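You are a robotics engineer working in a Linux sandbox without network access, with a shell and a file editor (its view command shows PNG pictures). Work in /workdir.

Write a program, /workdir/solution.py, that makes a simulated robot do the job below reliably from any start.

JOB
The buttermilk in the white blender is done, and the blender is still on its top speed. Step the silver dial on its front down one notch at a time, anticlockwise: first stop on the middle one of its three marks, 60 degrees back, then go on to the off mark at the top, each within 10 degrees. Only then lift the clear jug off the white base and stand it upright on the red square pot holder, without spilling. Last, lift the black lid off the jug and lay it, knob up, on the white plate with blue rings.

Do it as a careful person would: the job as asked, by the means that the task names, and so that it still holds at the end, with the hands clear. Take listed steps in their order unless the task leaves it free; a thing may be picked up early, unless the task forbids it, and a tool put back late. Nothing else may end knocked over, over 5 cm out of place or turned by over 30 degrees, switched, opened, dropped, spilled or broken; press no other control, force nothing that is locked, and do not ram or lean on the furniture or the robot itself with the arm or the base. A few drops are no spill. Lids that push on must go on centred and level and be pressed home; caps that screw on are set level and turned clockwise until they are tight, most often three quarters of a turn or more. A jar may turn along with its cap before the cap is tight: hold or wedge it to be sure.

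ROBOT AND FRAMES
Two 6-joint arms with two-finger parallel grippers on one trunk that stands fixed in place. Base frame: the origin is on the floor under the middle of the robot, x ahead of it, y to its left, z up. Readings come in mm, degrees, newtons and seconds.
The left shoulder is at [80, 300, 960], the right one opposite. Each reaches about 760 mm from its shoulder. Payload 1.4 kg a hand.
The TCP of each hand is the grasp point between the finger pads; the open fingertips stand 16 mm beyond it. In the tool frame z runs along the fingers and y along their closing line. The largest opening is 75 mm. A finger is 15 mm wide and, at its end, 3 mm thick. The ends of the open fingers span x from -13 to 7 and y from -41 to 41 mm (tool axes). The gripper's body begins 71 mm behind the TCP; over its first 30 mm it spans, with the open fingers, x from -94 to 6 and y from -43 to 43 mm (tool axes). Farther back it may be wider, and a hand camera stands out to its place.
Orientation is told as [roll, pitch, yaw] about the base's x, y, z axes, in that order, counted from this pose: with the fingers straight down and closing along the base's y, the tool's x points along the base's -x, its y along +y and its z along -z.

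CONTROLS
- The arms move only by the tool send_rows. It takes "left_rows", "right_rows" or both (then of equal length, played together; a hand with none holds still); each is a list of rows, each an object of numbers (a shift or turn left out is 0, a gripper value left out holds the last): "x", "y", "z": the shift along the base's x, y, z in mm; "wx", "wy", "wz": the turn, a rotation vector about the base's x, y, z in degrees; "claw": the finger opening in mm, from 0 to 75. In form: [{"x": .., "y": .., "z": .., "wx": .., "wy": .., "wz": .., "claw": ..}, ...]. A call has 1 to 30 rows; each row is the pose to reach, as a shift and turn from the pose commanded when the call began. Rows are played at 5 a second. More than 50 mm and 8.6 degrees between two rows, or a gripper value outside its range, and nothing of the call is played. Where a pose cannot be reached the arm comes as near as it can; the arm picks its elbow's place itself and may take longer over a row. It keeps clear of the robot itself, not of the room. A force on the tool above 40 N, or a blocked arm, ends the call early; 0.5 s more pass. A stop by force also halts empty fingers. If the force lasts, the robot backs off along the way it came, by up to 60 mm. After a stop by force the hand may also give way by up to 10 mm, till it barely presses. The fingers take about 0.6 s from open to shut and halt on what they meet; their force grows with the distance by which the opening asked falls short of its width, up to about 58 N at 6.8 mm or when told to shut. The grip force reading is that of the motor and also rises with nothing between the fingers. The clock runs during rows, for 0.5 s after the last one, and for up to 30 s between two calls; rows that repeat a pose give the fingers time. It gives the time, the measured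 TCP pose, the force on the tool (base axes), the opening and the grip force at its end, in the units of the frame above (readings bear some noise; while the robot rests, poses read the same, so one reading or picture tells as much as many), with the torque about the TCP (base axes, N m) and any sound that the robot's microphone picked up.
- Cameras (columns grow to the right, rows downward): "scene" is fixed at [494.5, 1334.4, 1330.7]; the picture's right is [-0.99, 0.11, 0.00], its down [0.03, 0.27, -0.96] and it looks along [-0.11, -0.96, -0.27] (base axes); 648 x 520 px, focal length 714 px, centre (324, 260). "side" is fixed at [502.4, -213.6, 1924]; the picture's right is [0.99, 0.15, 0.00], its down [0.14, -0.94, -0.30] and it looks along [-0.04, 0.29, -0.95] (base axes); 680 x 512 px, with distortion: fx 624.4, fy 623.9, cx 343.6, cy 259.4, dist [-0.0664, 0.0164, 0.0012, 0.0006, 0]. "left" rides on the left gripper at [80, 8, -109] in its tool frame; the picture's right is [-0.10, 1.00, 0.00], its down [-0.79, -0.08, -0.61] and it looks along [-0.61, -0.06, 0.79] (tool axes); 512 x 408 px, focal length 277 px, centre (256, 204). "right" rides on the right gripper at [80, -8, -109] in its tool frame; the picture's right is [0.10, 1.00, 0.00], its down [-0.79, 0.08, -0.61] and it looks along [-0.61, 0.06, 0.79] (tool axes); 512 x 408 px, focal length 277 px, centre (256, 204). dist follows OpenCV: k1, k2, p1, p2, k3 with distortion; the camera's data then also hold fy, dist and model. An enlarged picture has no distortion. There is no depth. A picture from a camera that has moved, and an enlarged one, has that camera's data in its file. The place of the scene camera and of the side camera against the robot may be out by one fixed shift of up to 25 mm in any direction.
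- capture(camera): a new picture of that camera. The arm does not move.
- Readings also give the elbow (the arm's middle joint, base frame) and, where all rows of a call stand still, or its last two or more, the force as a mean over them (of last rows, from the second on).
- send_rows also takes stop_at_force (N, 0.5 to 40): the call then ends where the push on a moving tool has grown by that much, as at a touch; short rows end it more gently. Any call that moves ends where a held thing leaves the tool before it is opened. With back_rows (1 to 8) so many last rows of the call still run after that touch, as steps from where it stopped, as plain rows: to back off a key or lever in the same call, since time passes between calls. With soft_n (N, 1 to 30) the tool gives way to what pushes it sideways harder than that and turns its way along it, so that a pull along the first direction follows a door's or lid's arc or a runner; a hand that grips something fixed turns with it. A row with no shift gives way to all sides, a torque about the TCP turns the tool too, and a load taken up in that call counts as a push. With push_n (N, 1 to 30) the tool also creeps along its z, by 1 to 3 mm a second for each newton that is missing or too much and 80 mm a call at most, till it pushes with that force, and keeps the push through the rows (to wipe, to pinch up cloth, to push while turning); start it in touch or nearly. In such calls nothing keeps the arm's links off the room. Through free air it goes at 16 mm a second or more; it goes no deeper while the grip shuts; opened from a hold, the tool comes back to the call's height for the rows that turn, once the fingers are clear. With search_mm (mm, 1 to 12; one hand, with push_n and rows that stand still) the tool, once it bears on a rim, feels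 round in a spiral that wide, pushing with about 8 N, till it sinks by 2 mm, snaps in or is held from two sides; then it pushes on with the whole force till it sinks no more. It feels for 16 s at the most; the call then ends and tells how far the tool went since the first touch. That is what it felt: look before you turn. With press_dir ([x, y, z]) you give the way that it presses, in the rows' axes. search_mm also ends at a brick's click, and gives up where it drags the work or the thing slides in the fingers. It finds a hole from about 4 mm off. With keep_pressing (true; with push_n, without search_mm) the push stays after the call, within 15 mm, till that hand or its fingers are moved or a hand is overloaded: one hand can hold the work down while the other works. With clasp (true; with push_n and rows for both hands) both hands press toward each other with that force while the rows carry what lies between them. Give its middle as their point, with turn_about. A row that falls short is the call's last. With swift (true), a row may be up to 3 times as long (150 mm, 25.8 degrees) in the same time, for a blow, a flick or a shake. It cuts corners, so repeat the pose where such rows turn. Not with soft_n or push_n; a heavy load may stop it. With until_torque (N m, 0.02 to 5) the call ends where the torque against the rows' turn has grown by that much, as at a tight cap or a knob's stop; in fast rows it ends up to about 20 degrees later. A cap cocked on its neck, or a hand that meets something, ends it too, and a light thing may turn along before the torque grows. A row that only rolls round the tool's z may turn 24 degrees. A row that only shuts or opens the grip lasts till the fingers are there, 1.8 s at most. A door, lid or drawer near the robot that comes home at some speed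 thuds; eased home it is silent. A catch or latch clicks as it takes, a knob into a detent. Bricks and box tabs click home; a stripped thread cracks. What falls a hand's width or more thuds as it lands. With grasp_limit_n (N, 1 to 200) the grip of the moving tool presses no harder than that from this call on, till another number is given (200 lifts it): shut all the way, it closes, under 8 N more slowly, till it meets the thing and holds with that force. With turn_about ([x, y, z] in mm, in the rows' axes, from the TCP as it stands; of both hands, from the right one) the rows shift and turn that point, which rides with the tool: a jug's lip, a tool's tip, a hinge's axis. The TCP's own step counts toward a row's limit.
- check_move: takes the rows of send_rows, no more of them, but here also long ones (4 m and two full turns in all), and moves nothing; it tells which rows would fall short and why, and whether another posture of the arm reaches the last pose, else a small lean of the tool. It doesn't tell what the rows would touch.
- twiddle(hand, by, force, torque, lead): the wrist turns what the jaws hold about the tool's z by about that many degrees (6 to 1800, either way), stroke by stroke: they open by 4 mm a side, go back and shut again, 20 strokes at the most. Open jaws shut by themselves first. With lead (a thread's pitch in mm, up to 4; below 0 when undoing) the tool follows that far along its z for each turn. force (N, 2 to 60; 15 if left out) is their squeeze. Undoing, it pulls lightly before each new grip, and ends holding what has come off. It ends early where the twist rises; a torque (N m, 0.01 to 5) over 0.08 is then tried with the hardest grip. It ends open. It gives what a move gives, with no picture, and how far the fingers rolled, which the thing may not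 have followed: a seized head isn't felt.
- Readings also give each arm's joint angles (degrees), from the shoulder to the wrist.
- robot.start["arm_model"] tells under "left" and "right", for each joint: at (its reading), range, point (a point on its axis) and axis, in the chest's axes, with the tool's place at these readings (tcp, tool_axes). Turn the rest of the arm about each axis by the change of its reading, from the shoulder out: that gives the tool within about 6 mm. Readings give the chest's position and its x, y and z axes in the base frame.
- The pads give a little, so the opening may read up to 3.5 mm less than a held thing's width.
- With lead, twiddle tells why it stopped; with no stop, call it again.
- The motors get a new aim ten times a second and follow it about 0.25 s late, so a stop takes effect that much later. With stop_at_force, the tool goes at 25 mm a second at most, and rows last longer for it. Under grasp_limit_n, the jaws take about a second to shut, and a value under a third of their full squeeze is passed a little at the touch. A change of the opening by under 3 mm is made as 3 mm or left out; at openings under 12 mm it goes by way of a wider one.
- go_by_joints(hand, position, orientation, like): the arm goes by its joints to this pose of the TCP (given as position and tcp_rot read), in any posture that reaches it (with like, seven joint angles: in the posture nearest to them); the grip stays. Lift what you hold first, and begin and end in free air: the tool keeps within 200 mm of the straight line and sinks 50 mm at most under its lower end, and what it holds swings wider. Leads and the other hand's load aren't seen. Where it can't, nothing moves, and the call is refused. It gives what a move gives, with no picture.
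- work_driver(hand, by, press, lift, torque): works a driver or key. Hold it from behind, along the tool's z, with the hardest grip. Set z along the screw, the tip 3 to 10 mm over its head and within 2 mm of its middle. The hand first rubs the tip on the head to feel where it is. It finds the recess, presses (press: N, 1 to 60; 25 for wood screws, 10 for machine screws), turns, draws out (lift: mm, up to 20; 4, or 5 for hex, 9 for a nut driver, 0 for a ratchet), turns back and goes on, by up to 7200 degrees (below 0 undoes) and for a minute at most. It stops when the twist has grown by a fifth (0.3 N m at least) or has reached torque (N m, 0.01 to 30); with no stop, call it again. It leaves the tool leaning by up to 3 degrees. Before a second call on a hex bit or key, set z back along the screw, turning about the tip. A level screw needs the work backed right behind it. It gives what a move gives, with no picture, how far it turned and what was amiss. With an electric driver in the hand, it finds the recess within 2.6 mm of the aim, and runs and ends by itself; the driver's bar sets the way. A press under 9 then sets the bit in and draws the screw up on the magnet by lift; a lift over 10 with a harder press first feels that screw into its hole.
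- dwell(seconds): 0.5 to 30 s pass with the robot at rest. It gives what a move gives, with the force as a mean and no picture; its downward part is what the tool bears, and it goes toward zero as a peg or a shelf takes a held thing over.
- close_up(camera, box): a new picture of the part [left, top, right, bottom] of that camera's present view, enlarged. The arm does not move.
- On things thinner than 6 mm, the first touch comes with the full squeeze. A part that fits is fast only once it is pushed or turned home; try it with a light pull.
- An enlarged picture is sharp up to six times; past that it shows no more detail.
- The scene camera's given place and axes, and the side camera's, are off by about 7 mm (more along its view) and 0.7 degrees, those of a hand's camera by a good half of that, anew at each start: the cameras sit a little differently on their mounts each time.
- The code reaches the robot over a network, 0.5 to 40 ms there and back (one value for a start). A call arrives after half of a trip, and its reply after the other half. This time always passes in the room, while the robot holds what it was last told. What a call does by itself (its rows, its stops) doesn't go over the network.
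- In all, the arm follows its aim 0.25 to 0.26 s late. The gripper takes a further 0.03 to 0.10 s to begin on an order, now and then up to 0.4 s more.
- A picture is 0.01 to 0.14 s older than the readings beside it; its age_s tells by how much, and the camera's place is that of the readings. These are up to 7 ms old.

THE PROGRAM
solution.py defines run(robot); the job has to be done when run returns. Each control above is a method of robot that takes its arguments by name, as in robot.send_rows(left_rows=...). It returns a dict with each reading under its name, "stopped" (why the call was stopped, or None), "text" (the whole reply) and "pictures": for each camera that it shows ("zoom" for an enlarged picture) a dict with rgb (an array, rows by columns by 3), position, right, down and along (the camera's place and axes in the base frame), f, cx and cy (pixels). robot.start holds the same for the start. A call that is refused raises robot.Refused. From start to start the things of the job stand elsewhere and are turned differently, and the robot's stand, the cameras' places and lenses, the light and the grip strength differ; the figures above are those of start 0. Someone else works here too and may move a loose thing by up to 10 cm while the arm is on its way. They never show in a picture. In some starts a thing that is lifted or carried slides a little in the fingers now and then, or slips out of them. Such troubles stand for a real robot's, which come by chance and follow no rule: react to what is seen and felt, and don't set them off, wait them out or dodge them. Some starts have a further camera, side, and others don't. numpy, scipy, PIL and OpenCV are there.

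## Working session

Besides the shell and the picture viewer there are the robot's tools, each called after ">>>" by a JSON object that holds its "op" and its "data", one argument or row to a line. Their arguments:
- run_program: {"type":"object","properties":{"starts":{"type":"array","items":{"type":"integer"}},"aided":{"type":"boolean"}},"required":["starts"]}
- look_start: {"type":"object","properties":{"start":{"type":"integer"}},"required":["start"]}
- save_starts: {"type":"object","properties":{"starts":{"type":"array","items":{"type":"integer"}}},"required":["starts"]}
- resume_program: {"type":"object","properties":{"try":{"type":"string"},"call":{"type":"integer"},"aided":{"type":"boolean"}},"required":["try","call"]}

Start 0 reads:
clock: 0.0
left_position: [397.1, 299.9, 886.6]
left_tcp_rot: [0.4, -0.1, -0.5]
left_wrist_force: [-0.5, 0.1, -0.8]
left_ft_torque: [0.02, 0.0, 0.01]
left_grip_width: 75.0
left_finger_force: 0.0
left_joint angles: [0.2, 26.6, 0.0, 93.1, 60.2, 90.4, -0.3]
left_elbow: [198.0, 298.9, 1196.1]
right_position: [398.9, -303.1, 885.4]
right_tcp_rot: [-0.4, -0.5, 0.0]
right_wrist_force: [-0.3, 0.2, -0.2]
right_ft_torque: [0.01, 0.01, 0.01]
right_grip_width: 75.0
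right_finger_force: 0.0
right_joint angles: [-0.2, 26.6, 0.0, 93.2, 59.6, 90.4, -0.2]
right_elbow: [198.1, -301.0, 1196.1]
chest position: [0.1, -0.0, 960.0]
chest axes: [[1.0, 0.0, 0.0], [0.0, 1.0, 0.0], [0.0, 0.0, 1.0]]
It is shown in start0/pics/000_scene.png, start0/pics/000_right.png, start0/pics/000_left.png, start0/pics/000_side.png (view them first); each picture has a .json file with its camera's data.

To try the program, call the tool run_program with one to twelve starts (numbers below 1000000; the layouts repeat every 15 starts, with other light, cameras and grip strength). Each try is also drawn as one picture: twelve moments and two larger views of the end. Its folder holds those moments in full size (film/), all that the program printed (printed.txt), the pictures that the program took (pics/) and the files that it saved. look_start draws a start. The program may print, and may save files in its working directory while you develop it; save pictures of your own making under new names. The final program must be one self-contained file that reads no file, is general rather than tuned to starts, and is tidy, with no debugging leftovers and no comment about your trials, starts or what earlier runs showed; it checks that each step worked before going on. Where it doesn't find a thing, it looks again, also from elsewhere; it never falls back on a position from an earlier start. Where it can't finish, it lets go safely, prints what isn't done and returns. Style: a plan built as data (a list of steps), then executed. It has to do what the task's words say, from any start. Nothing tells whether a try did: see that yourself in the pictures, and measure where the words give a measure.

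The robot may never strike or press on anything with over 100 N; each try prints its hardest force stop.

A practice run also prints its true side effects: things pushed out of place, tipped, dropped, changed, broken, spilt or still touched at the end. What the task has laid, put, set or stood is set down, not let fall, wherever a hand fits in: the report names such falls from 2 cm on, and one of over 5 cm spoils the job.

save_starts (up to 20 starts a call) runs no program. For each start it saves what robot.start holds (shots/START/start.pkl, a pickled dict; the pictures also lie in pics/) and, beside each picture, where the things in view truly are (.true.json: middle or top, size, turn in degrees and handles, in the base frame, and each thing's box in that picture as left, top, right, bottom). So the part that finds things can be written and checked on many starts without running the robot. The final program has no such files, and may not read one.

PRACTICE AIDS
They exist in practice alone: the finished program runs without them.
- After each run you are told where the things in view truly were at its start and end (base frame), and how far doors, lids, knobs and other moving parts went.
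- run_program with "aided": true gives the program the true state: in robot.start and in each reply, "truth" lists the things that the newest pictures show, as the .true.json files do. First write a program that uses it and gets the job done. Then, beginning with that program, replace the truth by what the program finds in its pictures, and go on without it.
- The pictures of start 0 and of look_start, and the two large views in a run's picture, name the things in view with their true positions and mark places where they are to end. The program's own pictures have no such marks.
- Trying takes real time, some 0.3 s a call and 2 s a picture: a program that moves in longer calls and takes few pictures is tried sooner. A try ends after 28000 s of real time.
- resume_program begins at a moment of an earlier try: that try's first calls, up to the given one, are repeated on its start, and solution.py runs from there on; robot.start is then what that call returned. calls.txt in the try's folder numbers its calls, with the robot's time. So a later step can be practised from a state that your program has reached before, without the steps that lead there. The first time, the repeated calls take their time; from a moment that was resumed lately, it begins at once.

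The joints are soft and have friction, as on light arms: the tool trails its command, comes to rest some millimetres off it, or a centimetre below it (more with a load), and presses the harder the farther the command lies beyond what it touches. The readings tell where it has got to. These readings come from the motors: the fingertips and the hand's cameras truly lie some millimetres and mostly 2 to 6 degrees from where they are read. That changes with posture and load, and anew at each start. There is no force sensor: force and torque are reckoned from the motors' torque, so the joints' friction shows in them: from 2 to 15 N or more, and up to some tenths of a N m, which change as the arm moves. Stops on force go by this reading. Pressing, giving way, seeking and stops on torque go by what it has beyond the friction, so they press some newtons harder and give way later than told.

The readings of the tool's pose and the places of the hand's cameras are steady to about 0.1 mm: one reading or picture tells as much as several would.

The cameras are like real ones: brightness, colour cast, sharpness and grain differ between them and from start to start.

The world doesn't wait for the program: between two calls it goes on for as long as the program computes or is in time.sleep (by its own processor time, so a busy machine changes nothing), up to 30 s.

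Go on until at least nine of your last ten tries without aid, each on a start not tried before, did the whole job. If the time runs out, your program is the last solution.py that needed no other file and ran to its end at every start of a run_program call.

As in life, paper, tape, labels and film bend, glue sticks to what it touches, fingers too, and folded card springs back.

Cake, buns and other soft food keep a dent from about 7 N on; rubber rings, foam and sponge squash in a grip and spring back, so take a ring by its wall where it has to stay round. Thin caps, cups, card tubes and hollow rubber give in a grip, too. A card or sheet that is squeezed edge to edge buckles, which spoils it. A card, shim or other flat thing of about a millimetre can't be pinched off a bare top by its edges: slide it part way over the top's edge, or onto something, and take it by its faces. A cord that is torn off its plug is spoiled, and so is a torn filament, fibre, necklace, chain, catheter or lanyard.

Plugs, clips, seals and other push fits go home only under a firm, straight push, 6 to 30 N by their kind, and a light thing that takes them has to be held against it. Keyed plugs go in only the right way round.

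```bash
cd /workdir; ls -laR . | head -60; cat start0/pics/*.json; nproc; free -g; python3 -V; pip list 2>/dev/null
```

```text
.:
total 16
drwxr-xr-x  4 agent agent 4096 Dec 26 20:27 .
drwxr-xr-x 22 root  root  4096 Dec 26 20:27 ..
drwxr-xr-x  2 agent agent 4096 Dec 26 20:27 pics
drwxr-xr-x  3 agent agent 4096 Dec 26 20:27 start0

./pics:
total 8
drwxr-xr-x 2 agent agent 4096 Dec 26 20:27 .
drwxr-xr-x 4 agent agent 4096 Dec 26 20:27 ..

./start0:
total 12
drwxr-xr-x 3 agent agent 4096 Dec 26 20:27 .
drwxr-xr-x 4 agent agent 4096 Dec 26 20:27 ..
drwxr-xr-x 2 agent agent 4096 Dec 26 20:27 pics

./start0/pics:
total 1528
drwxr-xr-x 2 agent agent   4096 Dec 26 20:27 .
drwxr-xr-x 3 agent agent   4096 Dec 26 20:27 ..
-rw-r--r-- 1 agent agent    196 Jan  1  1970 000_left.json
-rw-r--r-- 1 agent agent 284079 Jan  1  1970 000_left.png
-rw-r--r-- 1 agent agent    196 Jan  1  1970 000_right.json
-rw-r--r-- 1 agent agent 262545 Jan  1  1970 000_right.png
-rw-r--r-- 1 agent agent    196 Jan  1  1970 000_scene.json
-rw-r--r-- 1 agent agent 465122 Jan  1  1970 000_scene.png
-rw-r--r-- 1 agent agent    273 Jan  1  1970 000_side.json
-rw-r--r-- 1 agent agent 517934 Jan  1  1970 000_side.png
{"position": [317.6, 307.7, 996.3], "right": [0.1071, 0.9942, 0.0063], "down": [0.7847, -0.0885, 0.6135], "along": [0.6105, -0.0608, -0.7896], "f": 277.0, "cx": 256.0, "cy": 204.0, "age_s": 0.107}{"position": [317.6, -309.8, 993.2], "right": [-0.0973, 0.9952, -0.0091], "down": [0.781, 0.0819, 0.6191], "along": [0.6169, 0.0531, -0.7852], "f": 277.0, "cx": 256.0, "cy": 204.0, "age_s": 0.111}{"position": [494.5, 1334.4, 1330.7], "right": [-0.994, 0.1092, 0.0], "down": [0.0292, 0.2659, -0.9635], "along": [-0.1052, -0.9578, -0.2675], "f": 714.3, "cx": 324.0, "cy": 260.0, "age_s": 0.116}{"position": [502.4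, -213.6, 1924.0], "right": [0.9887, 0.1496, 0.0], "down": [0.1429, -0.944, -0.2975], "along": [-0.0445, 0.2941, -0.9547], "f": 624.4, "cx": 343.6, "cy": 259.4, "fy": 623.9, "dist": [-0.0664, 0.0164, 0.0012, 0.0006, 0], "model": "radial", "age_s": 0.125}2
               total        used        free      shared  buff/cache   available
Mem:               3           0           3           0           0           3
Swap:              0           0           0
Python 3.13.15
```

View /workdir/start0/pics/000_scene.png

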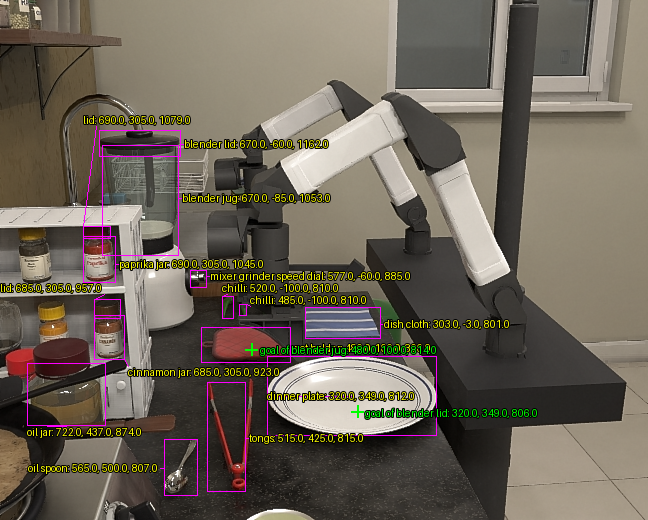

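View /workdir/start0/pics/000_side.png

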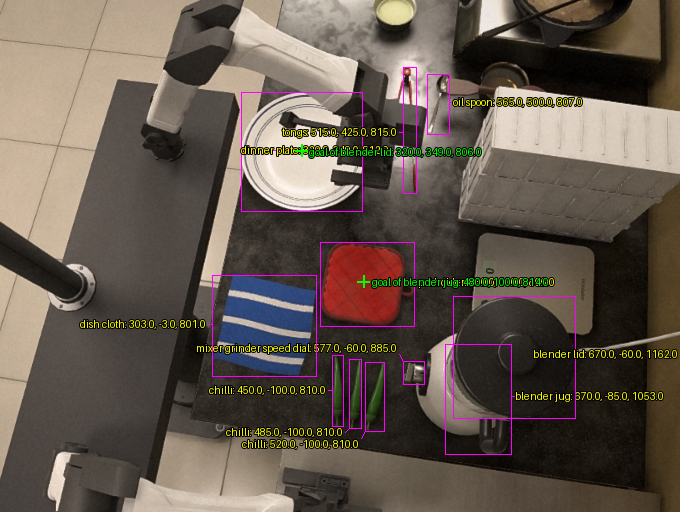

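View /workdir/start0/pics/000_left.png

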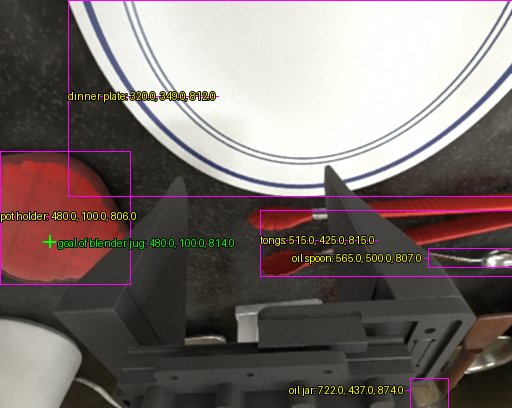

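View /workdir/start0/pics/000_right.png

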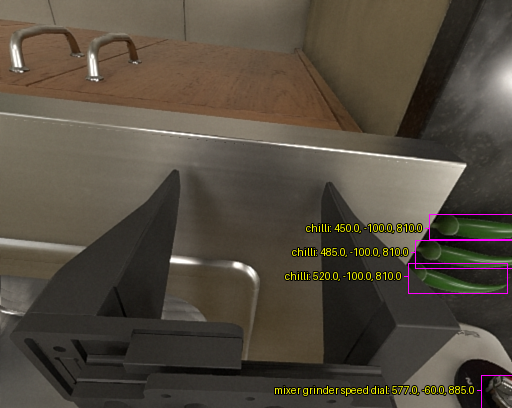

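>>> {"op": "save_starts", "data": {
  "starts": [0,1,2,3,4,5,6,7,8,9,10,11,12,13,14,15,16,17,18,19]
}}

```text
shots/0: start.pkl, pics/000_scene.true.json, pics/000_right.true.json, pics/000_left.true.json, pics/000_side.true.json
shots/1: start.pkl, pics/000_scene.true.json, pics/000_right.true.json, pics/000_left.true.json, pics/000_side.true.json
shots/2: start.pkl, pics/000_scene.true.json, pics/000_right.true.json, pics/000_left.true.json, pics/000_side.true.json
shots/3: start.pkl, pics/000_scene.true.json, pics/000_right.true.json, pics/000_left.true.json, pics/000_side.true.json
shots/4: start.pkl, pics/000_scene.true.json, pics/000_right.true.json, pics/000_left.true.json, pics/000_side.true.json
shots/5: start.pkl, pics/000_scene.true.json, pics/000_right.true.json, pics/000_left.true.json, pics/000_side.true.json
shots/6: start.pkl, pics/000_scene.true.json, pics/000_right.true.json, pics/000_left.true.json, pics/000_side.true.json
shots/7: start.pkl, pics/000_scene.true.json, pics/000_right.true.json, pics/000_left.true.json, pics/000_side.true.json
shots/8: start.pkl, pics/000_scene.true.json, pics/000_right.true.json, pics/000_left.true.json, pics/000_side.true.json
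shots/9: start.pkl, pics/000_scene.true.json, pics/000_right.true.json, pics/000_left.true.json, pics/000_side.true.json
shots/10: start.pkl, pics/000_scene.true.json, pics/000_right.true.json, pics/000_left.true.json, pics/000_side.true.json
shots/11: start.pkl, pics/000_scene.true.json, pics/000_right.true.json, pics/000_left.true.json, pics/000_side.true.json
shots/12: start.pkl, pics/000_scene.true.json, pics/000_right.true.json, pics/000_left.true.json, pics/000_side.true.json
shots/13: start.pkl, pics/000_scene.true.json, pics/000_right.true.json, pics/000_left.true.json, pics/000_side.true.json
shots/14: start.pkl, pics/000_scene.true.json, pics/000_right.true.json, pics/000_left.true.json, pics/000_side.true.json
shots/15: start.pkl, pics/000_scene.true.json, pics/000_right.true.json, pics/000_left.true.json, pics/000_side.true.json
shots/16: start.pkl, pics/000_scene.true.json, pics/000_right.true.json, pics/000_left.true.json, pics/000_side.true.json
shots/17: start.pkl, pics/000_scene.true.json, pics/000_right.true.json, pics/000_left.true.json, pics/000_side.true.json
shots/18: start.pkl, pics/000_scene.true.json, pics/000_right.true.json, pics/000_left.true.json, pics/000_side.true.json
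shots/19: start.pkl, pics/000_scene.true.json, pics/000_right.true.json, pics/000_left.true.json, pics/000_side.true.json
```

```bash
cd /workdir; ls -R shots/0; cat shots/0/pics/000_scene.true.json; echo; cat shots/0/pics/000_side.true.json; echo; python3 -c "
import pickle,numpy as np
s=pickle.load(open('shots/0/start.pkl','rb'))
for k,v in s.items():
    if k=='pictures':
        for c,p in v.items(): print(c,{a:(b if a!='rgb' else b.shape) for a,b in p.items()})
    else: print(k,repr(v))
import scipy,cv2,PIL
print(scipy.__version__,cv2.__version__,PIL.__version__,np.__version__)
"; python3 -c "import matplotlib"; python3 -c "import mujoco"
```

```text
shots/0:
pics
start.pkl

shots/0/pics:
000_left.json
000_left.png
000_left.true.json
000_right.json
000_right.png
000_right.true.json
000_scene.json
000_scene.png
000_scene.true.json
000_side.json
000_side.png
000_side.true.json
{"time_s": 0.0, "things": [{"name": "mixer grinder speed dial", "centre": [577.0, -60.0, 885.0], "handles": [[578.0, -60.0, 885.0]], "moves": "turns", "axis": [1.0, 0.0, -0.06], "pivot": [589.0, -60.0, 884.0], "now": 120.0, "shut_open": [0.0, 120.0], "box": [190, 270, 206, 287]}, {"name": "blender jug", "centre": [670.0, -85.0, 1053.0], "size": [190.0, 136.0, 205.0], "yaw": -90.0, "tilt": 0, "foot_top_z": [950.0, 1155.0], "handles": [[670.0, -168.0, 1077.0]], "box": [102, 145, 178, 255]}, {"name": "pot holder", "centre": [480.0, 100.0, 806.0], "size": [142.0, 161.0, 12.0], "yaw": -90.0, "tilt": 0, "foot_top_z": [800.0, 812.0], "box": [201, 327, 290, 362]}, {"name": "blender lid", "centre": [670.0, -60.0, 1162.0], "size": [148.0, 144.0, 39.0], "yaw": -90.0, "tilt": 0, "foot_top_z": [1143.0, 1182.0], "handles": [[670.0, -60.0, 1176.0]], "box": [99, 130, 180, 156]}, {"name": "dinner plate", "centre":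 [320.0, 349.0, 812.0], "size": [260.0, 260.0, 24.0], "yaw": -87.0, "tilt": 0, "foot_top_z": [800.0, 824.0], "box": [267, 356, 436, 435]}, {"name": "tongs", "centre": [515.0, 425.0, 815.0], "size": [269.0, 45.0, 30.0], "yaw": -87.0, "tilt": 0, "foot_top_z": [800.0, 830.0], "handles": [[499.0, 456.0, 815.0]], "box": [207, 382, 245, 491]}, {"name": "chilli", "centre": [450.0, -100.0, 810.0], "size": [123.0, 18.0, 20.0], "yaw": -80.0, "tilt": 0, "foot_top_z": [800.0, 820.0]}, {"name": "chilli", "centre": [485.0, -100.0, 810.0], "size": [123.0, 18.0, 20.0], "yaw": -88.0, "tilt": 0, "foot_top_z": [800.0, 820.0], "box": [239, 304, 246, 315]}, {"name": "chilli", "centre": [520.0, -100.0, 810.0], "size": [123.0, 18.0, 20.0], "yaw": -96.0, "tilt": 0, "foot_top_z": [800.0, 820.0], "box": [222, 296, 233, 318]}, {"name": "cinnamon jar", "centre": [685.0, 305.0, 923.0], "size": [40.0, 40.0, 80.0], "yaw": 180.0, "tilt": 0, "foot_top_z": [883.0, 963.0], "box": [94, 315, 124, 359]}, {"name": "oil spoon", "centre": [565.0, 500.0, 807.0], "size": [140.0, 29.0, 14.0], "yaw": 82.0, "tilt": 0, "foot_top_z": [800.0, 814.0], "handles": [[562.0, 481.0, 807.0]], "box": [164, 439, 197, 495]}, {"name": "lid", "centre": [685.0, 305.0, 957.0], "size": [36.0, 36.0, 18.0], "yaw": 180.0, "tilt": 0, "foot_top_z": [948.0, 966.0], "box": [94, 299, 120, 318]}, {"name": "dish cloth", "centre": [303.0, -3.0, 801.0], "corners": [[383.0, 75.0, 801.0], [224.0, 82.0, 801.0], [219.0, -77.0, 801.0], [378.0, -84.0, 801.0]], "top_z": 803.0, "own_corners": [[224.0, 82.0, 801.0], [219.0, -77.0, 801.0], [378.0, -84.0, 801.0], [383.0, 75.0, 801.0]], "lies_open": 1.0, "box": [305, 307, 380, 338]}, {"name": "paprika jar", "centre": [690.0, 305.0, 1045.0], "size": [40.0, 40.0, 80.0], "yaw": 180.0, "tilt": 0, "foot_top_z":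 [1005.0, 1085.0], "box": [83, 236, 115, 282]}, {"name": "lid", "centre": [690.0, 305.0, 1079.0], "size": [36.0, 36.0, 18.0], "yaw": 180.0, "tilt": 0, "foot_top_z": [1070.0, 1088.0], "box": [83, 226, 110, 238]}, {"name": "oil jar", "centre": [722.0, 437.0, 874.0], "size": [94.0, 94.0, 149.0], "yaw": -72.0, "tilt": 0, "foot_top_z": [800.0, 949.0], "box": [27, 363, 105, 425]}]}
{"time_s": 0.0, "things": [{"name": "mixer grinder speed dial", "centre": [577.0, -60.0, 885.0], "handles": [[578.0, -60.0, 885.0]], "moves": "turns", "axis": [1.0, 0.0, -0.06], "pivot": [589.0, -60.0, 884.0], "now": 120.0, "shut_open": [0.0, 120.0], "box": [403, 361, 424, 384]}, {"name": "blender jug", "centre": [670.0, -85.0, 1053.0], "size": [190.0, 136.0, 205.0], "yaw": -90.0, "tilt": 0, "foot_top_z": [950.0, 1155.0], "handles": [[670.0, -168.0, 1077.0]], "box": [445, 344, 511, 454]}, {"name": "pot holder", "centre": [480.0, 100.0, 806.0], "size": [142.0, 161.0, 12.0], "yaw": -90.0, "tilt": 0, "foot_top_z": [800.0, 812.0], "box": [320, 242, 414, 326]}, {"name": "blender lid", "centre": [670.0, -60.0, 1162.0], "size": [148.0, 144.0, 39.0], "yaw": -90.0, "tilt": 0, "foot_top_z": [1143.0, 1182.0], "handles": [[670.0, -60.0, 1176.0]], "box": [453, 296, 575, 418]}, {"name": "dinner plate", "centre": [320.0, 349.0, 812.0], "size": [260.0, 260.0, 24.0], "yaw": -87.0, "tilt": 0, "foot_top_z": [800.0, 824.0], "box": [241, 92, 362, 211]}, {"name": "tongs", "centre": [515.0, 425.0, 815.0], "size": [269.0, 45.0, 30.0], "yaw": -87.0, "tilt": 0, "foot_top_z": [800.0, 830.0], "handles": [[499.0, 456.0, 815.0]], "box": [403, 67, 416, 193]}, {"name": "chilli", "centre": [450.0, -100.0, 810.0], "size": [123.0, 18.0, 20.0], "yaw": -80.0, "tilt": 0, "foot_top_z": [800.0, 820.0], "box": [332, 355, 343, 426]}, {"name":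 "chilli", "centre": [485.0, -100.0, 810.0], "size": [123.0, 18.0, 20.0], "yaw": -88.0, "tilt": 0, "foot_top_z": [800.0, 820.0], "box": [349, 359, 361, 428]}, {"name": "chilli", "centre": [520.0, -100.0, 810.0], "size": [123.0, 18.0, 20.0], "yaw": -96.0, "tilt": 0, "foot_top_z": [800.0, 820.0], "box": [365, 362, 384, 431]}, {"name": "cinnamon jar", "centre": [685.0, 305.0, 923.0], "size": [40.0, 40.0, 80.0], "yaw": 180.0, "tilt": 0, "foot_top_z": [883.0, 963.0]}, {"name": "oil spoon", "centre": [565.0, 500.0, 807.0], "size": [140.0, 29.0, 14.0], "yaw": 82.0, "tilt": 0, "foot_top_z": [800.0, 814.0], "handles": [[562.0, 481.0, 807.0]], "box": [427, 74, 449, 134]}, {"name": "lid", "centre": [685.0, 305.0, 957.0], "size": [36.0, 36.0, 18.0], "yaw": 180.0, "tilt": 0, "foot_top_z": [948.0, 966.0]}, {"name": "dish cloth", "centre": [303.0, -3.0, 801.0], "corners": [[383.0, 75.0, 801.0], [224.0, 82.0, 801.0], [219.0, -77.0, 801.0], [378.0, -84.0, 801.0]], "top_z": 803.0, "own_corners": [[224.0, 82.0, 801.0], [219.0, -77.0, 801.0], [378.0, -84.0, 801.0], [383.0, 75.0, 801.0]], "lies_open": 1.0, "box": [212, 275, 316, 376]}, {"name": "paprika jar", "centre": [690.0, 305.0, 1045.0], "size": [40.0, 40.0, 80.0], "yaw": 180.0, "tilt": 0, "foot_top_z": [1005.0, 1085.0]}, {"name": "lid", "centre": [690.0, 305.0, 1079.0], "size": [36.0, 36.0, 18.0], "yaw": 180.0, "tilt": 0, "foot_top_z": [1070.0, 1088.0]}, {"name": "oil jar", "centre": [722.0, 437.0, 874.0], "size": [94.0, 94.0, 149.0], "yaw": -72.0, "tilt": 0, "foot_top_z": [800.0, 949.0]}]}
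stopped None
text 'clock: 0.0\nleft_position: [397.1, 299.9, 886.6]\nleft_tcp_rot: [0.4, -0.1, -0.5]\nleft_wrist_force: [-0.5, 0.1, -0.8]\nleft_ft_torque: [0.02, 0.0, 0.01]\nleft_grip_width: 75.0\nleft_finger_force: 0.0\nleft_joint angles: [0.2, 26.6, 0.0, 93.1, 60.2, 90.4, -0.3]\nleft_elbow: [198.0, 298.9, 1196.1]\nright_position: [398.9, -303.1, 885.4]\nright_tcp_rot: [-0.4, -0.5, 0.0]\nright_wrist_force: [-0.3, 0.2, -0.2]\nright_ft_torque: [0.01, 0.01, 0.01]\nright_grip_width: 75.0\nright_finger_force: 0.0\nright_joint angles: [-0.2, 26.6, 0.0, 93.2, 59.6, 90.4, -0.2]\nright_elbow: [198.1, -301.0, 1196.1]\nchest position: [0.1, -0.0, 960.0]\nchest axes: [[1.0, 0.0, 0.0], [0.0, 1.0, 0.0], [0.0, 0.0, 1.0]]'
clock 0.0
left_position [397.1, 299.9, 886.6]
left_tcp_rot [0.4, -0.1, -0.5]
left_wrist_force [-0.5, 0.1, -0.8]
left_ft_torque [0.02, 0.0, 0.01]
left_grip_width 75.0
left_finger_force 0.0
left_joint angles [0.2, 26.6, 0.0, 93.1, 60.2, 90.4, -0.3]
left_elbow [198.0, 298.9, 1196.1]
right_position [398.9, -303.1, 885.4]
right_tcp_rot [-0.4, -0.5, 0.0]
right_wrist_force [-0.3, 0.2, -0.2]
right_ft_torque [0.01, 0.01, 0.01]
right_grip_width 75.0
right_finger_force 0.0
right_joint angles [-0.2, 26.6, 0.0, 93.2, 59.6, 90.4, -0.2]
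right_elbow [198.1, -301.0, 1196.1]
chest position [0.1, -0.0, 960.0]
chest axes [[1.0, 0.0, 0.0], [0.0, 1.0, 0.0], [0.0, 0.0, 1.0]]
scene {'position': array([ 494.5, 1334.4, 1330.7]), 'right': array([-0.994 ,  0.1092,  0.    ]), 'down': array([ 0.0292,  0.2659, -0.9635]), 'along': array([-0.1052, -0.9578, -0.2675]), 'f': 714.3, 'cx': 324.0, 'cy': 260.0, 'age_s': 0.116, 'rgb': (520, 648, 3)}
right {'position': array([ 317.6, -309.8,  993.2]), 'right': array([-0.0973,  0.9952, -0.0091]), 'down': array([0.781 , 0.0819, 0.6191]), 'along': array([ 0.6169,  0.0531, -0.7852]), 'f': 277.0, 'cx': 256.0, 'cy': 204.0, 'age_s': 0.111, 'rgb': (408, 512, 3)}
left {'position': array([317.6, 307.7, 996.3]), 'right': array([0.1071, 0.9942, 0.0063]), 'down': array([ 0.7847, -0.0885,  0.6135]), 'along': array([ 0.6105, -0.0608, -0.7896]), 'f': 277.0, 'cx': 256.0, 'cy': 204.0, 'age_s': 0.107, 'rgb': (408, 512, 3)}
side {'position': array([ 502.4, -213.6, 1924. ]), 'right': array([0.9887, 0.1496, 0.    ]), 'down': array([ 0.1429, -0.944 , -0.2975]), 'along': array([-0.0445,  0.2941, -0.9547]), 'f': 624.4, 'cx': 343.6, 'cy': 259.4, 'fy': 623.9, 'dist': array([-0.0664,  0.0164,  0.0012,  0.0006,  0.    ]), 'model': 'radial', 'age_s': 0.125, 'rgb': (512, 680, 3)}
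arm_model {'left': {'at': [0.23, 26.57, 0.0, 93.13, 60.17, 90.39, -0.31], 'range': [[-148.0, 173.0], [-88.0, 118.0], [0.0, 0.0], [2.0, 175.0], [-88.0, 88.0], [2.0, 178.0], [-118.0, 118.0]], 'point': [[60.0, 300.0, -40.9], [80.0, 299.9, 0.0], [80.0, 299.9, 0.0], [198.1, 299.4, 236.1], [440.6, 298.4, 166.9], [480.3, 298.3, 93.0], [440.9, 298.7, 57.6]], 'axis': [[0.0, 0.0, -1.0], [0.0041, 1.0, 0.0], [0.0, 0.0, 0.0], [0.0041, 1.0, 0.0], [0.0041, 1.0, 0.0], [1.0, -0.0041, 0.0024], [-0.0024, -0.0068, 1.0]], 'slides': [False, False, False, False, False, False, False], 'tcp': [397.2, 300.0, -73.5], 'tool_axes': [[-1.0, 0.0095, -0.0024], [0.0094, 0.9999, 0.0068], [0.0024, 0.0068, -1.0]]}, 'right': {'at': [-0.25, 26.64, 0.0, 93.18, 59.64, 90.44, -0.25], 'range': [[-148.0, 173.0], [-88.0, 118.0], [0.0, 0.0], [2.0, 175.0], [-88.0, 88.0], [2.0, 178.0], [-118.0, 118.0]], 'point': [[60.0, -300.0, -40.9], [80.0, -300.1, 0.0], [80.0, -300.1, 0.0], [198.4, -300.6, 236.0], [440.8, -301.6, 166.2], [481.0, -301.8, 92.6], [441.8, -301.9, 56.9]], 'axis': [[0.0, 0.0, 1.0], [0.0043, 1.0, 0.0], [0.0, 0.0, 0.0], [0.0043, 1.0, 0.0], [0.0043, 1.0, 0.0], [-0.9999, 0.0043, -0.0094], [0.0094, -0.0078, -0.9999]], 'slides': [False, False, False, False, False, False, False], 'tcp': [399.0, -302.9, -74.5], 'tool_axes': [[-1.0, 0.0, -0.0094], [0.0001, 1.0, -0.0078], [0.0094, -0.0078, -0.9999]]}}
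1.16.1 4.12.0 12.3.0 2.3.5Traceback (most recent call last):
  File "<string>", line 1, in <module>
    import matplotlib
ModuleNotFoundError: No module named 'matplotlib'
```

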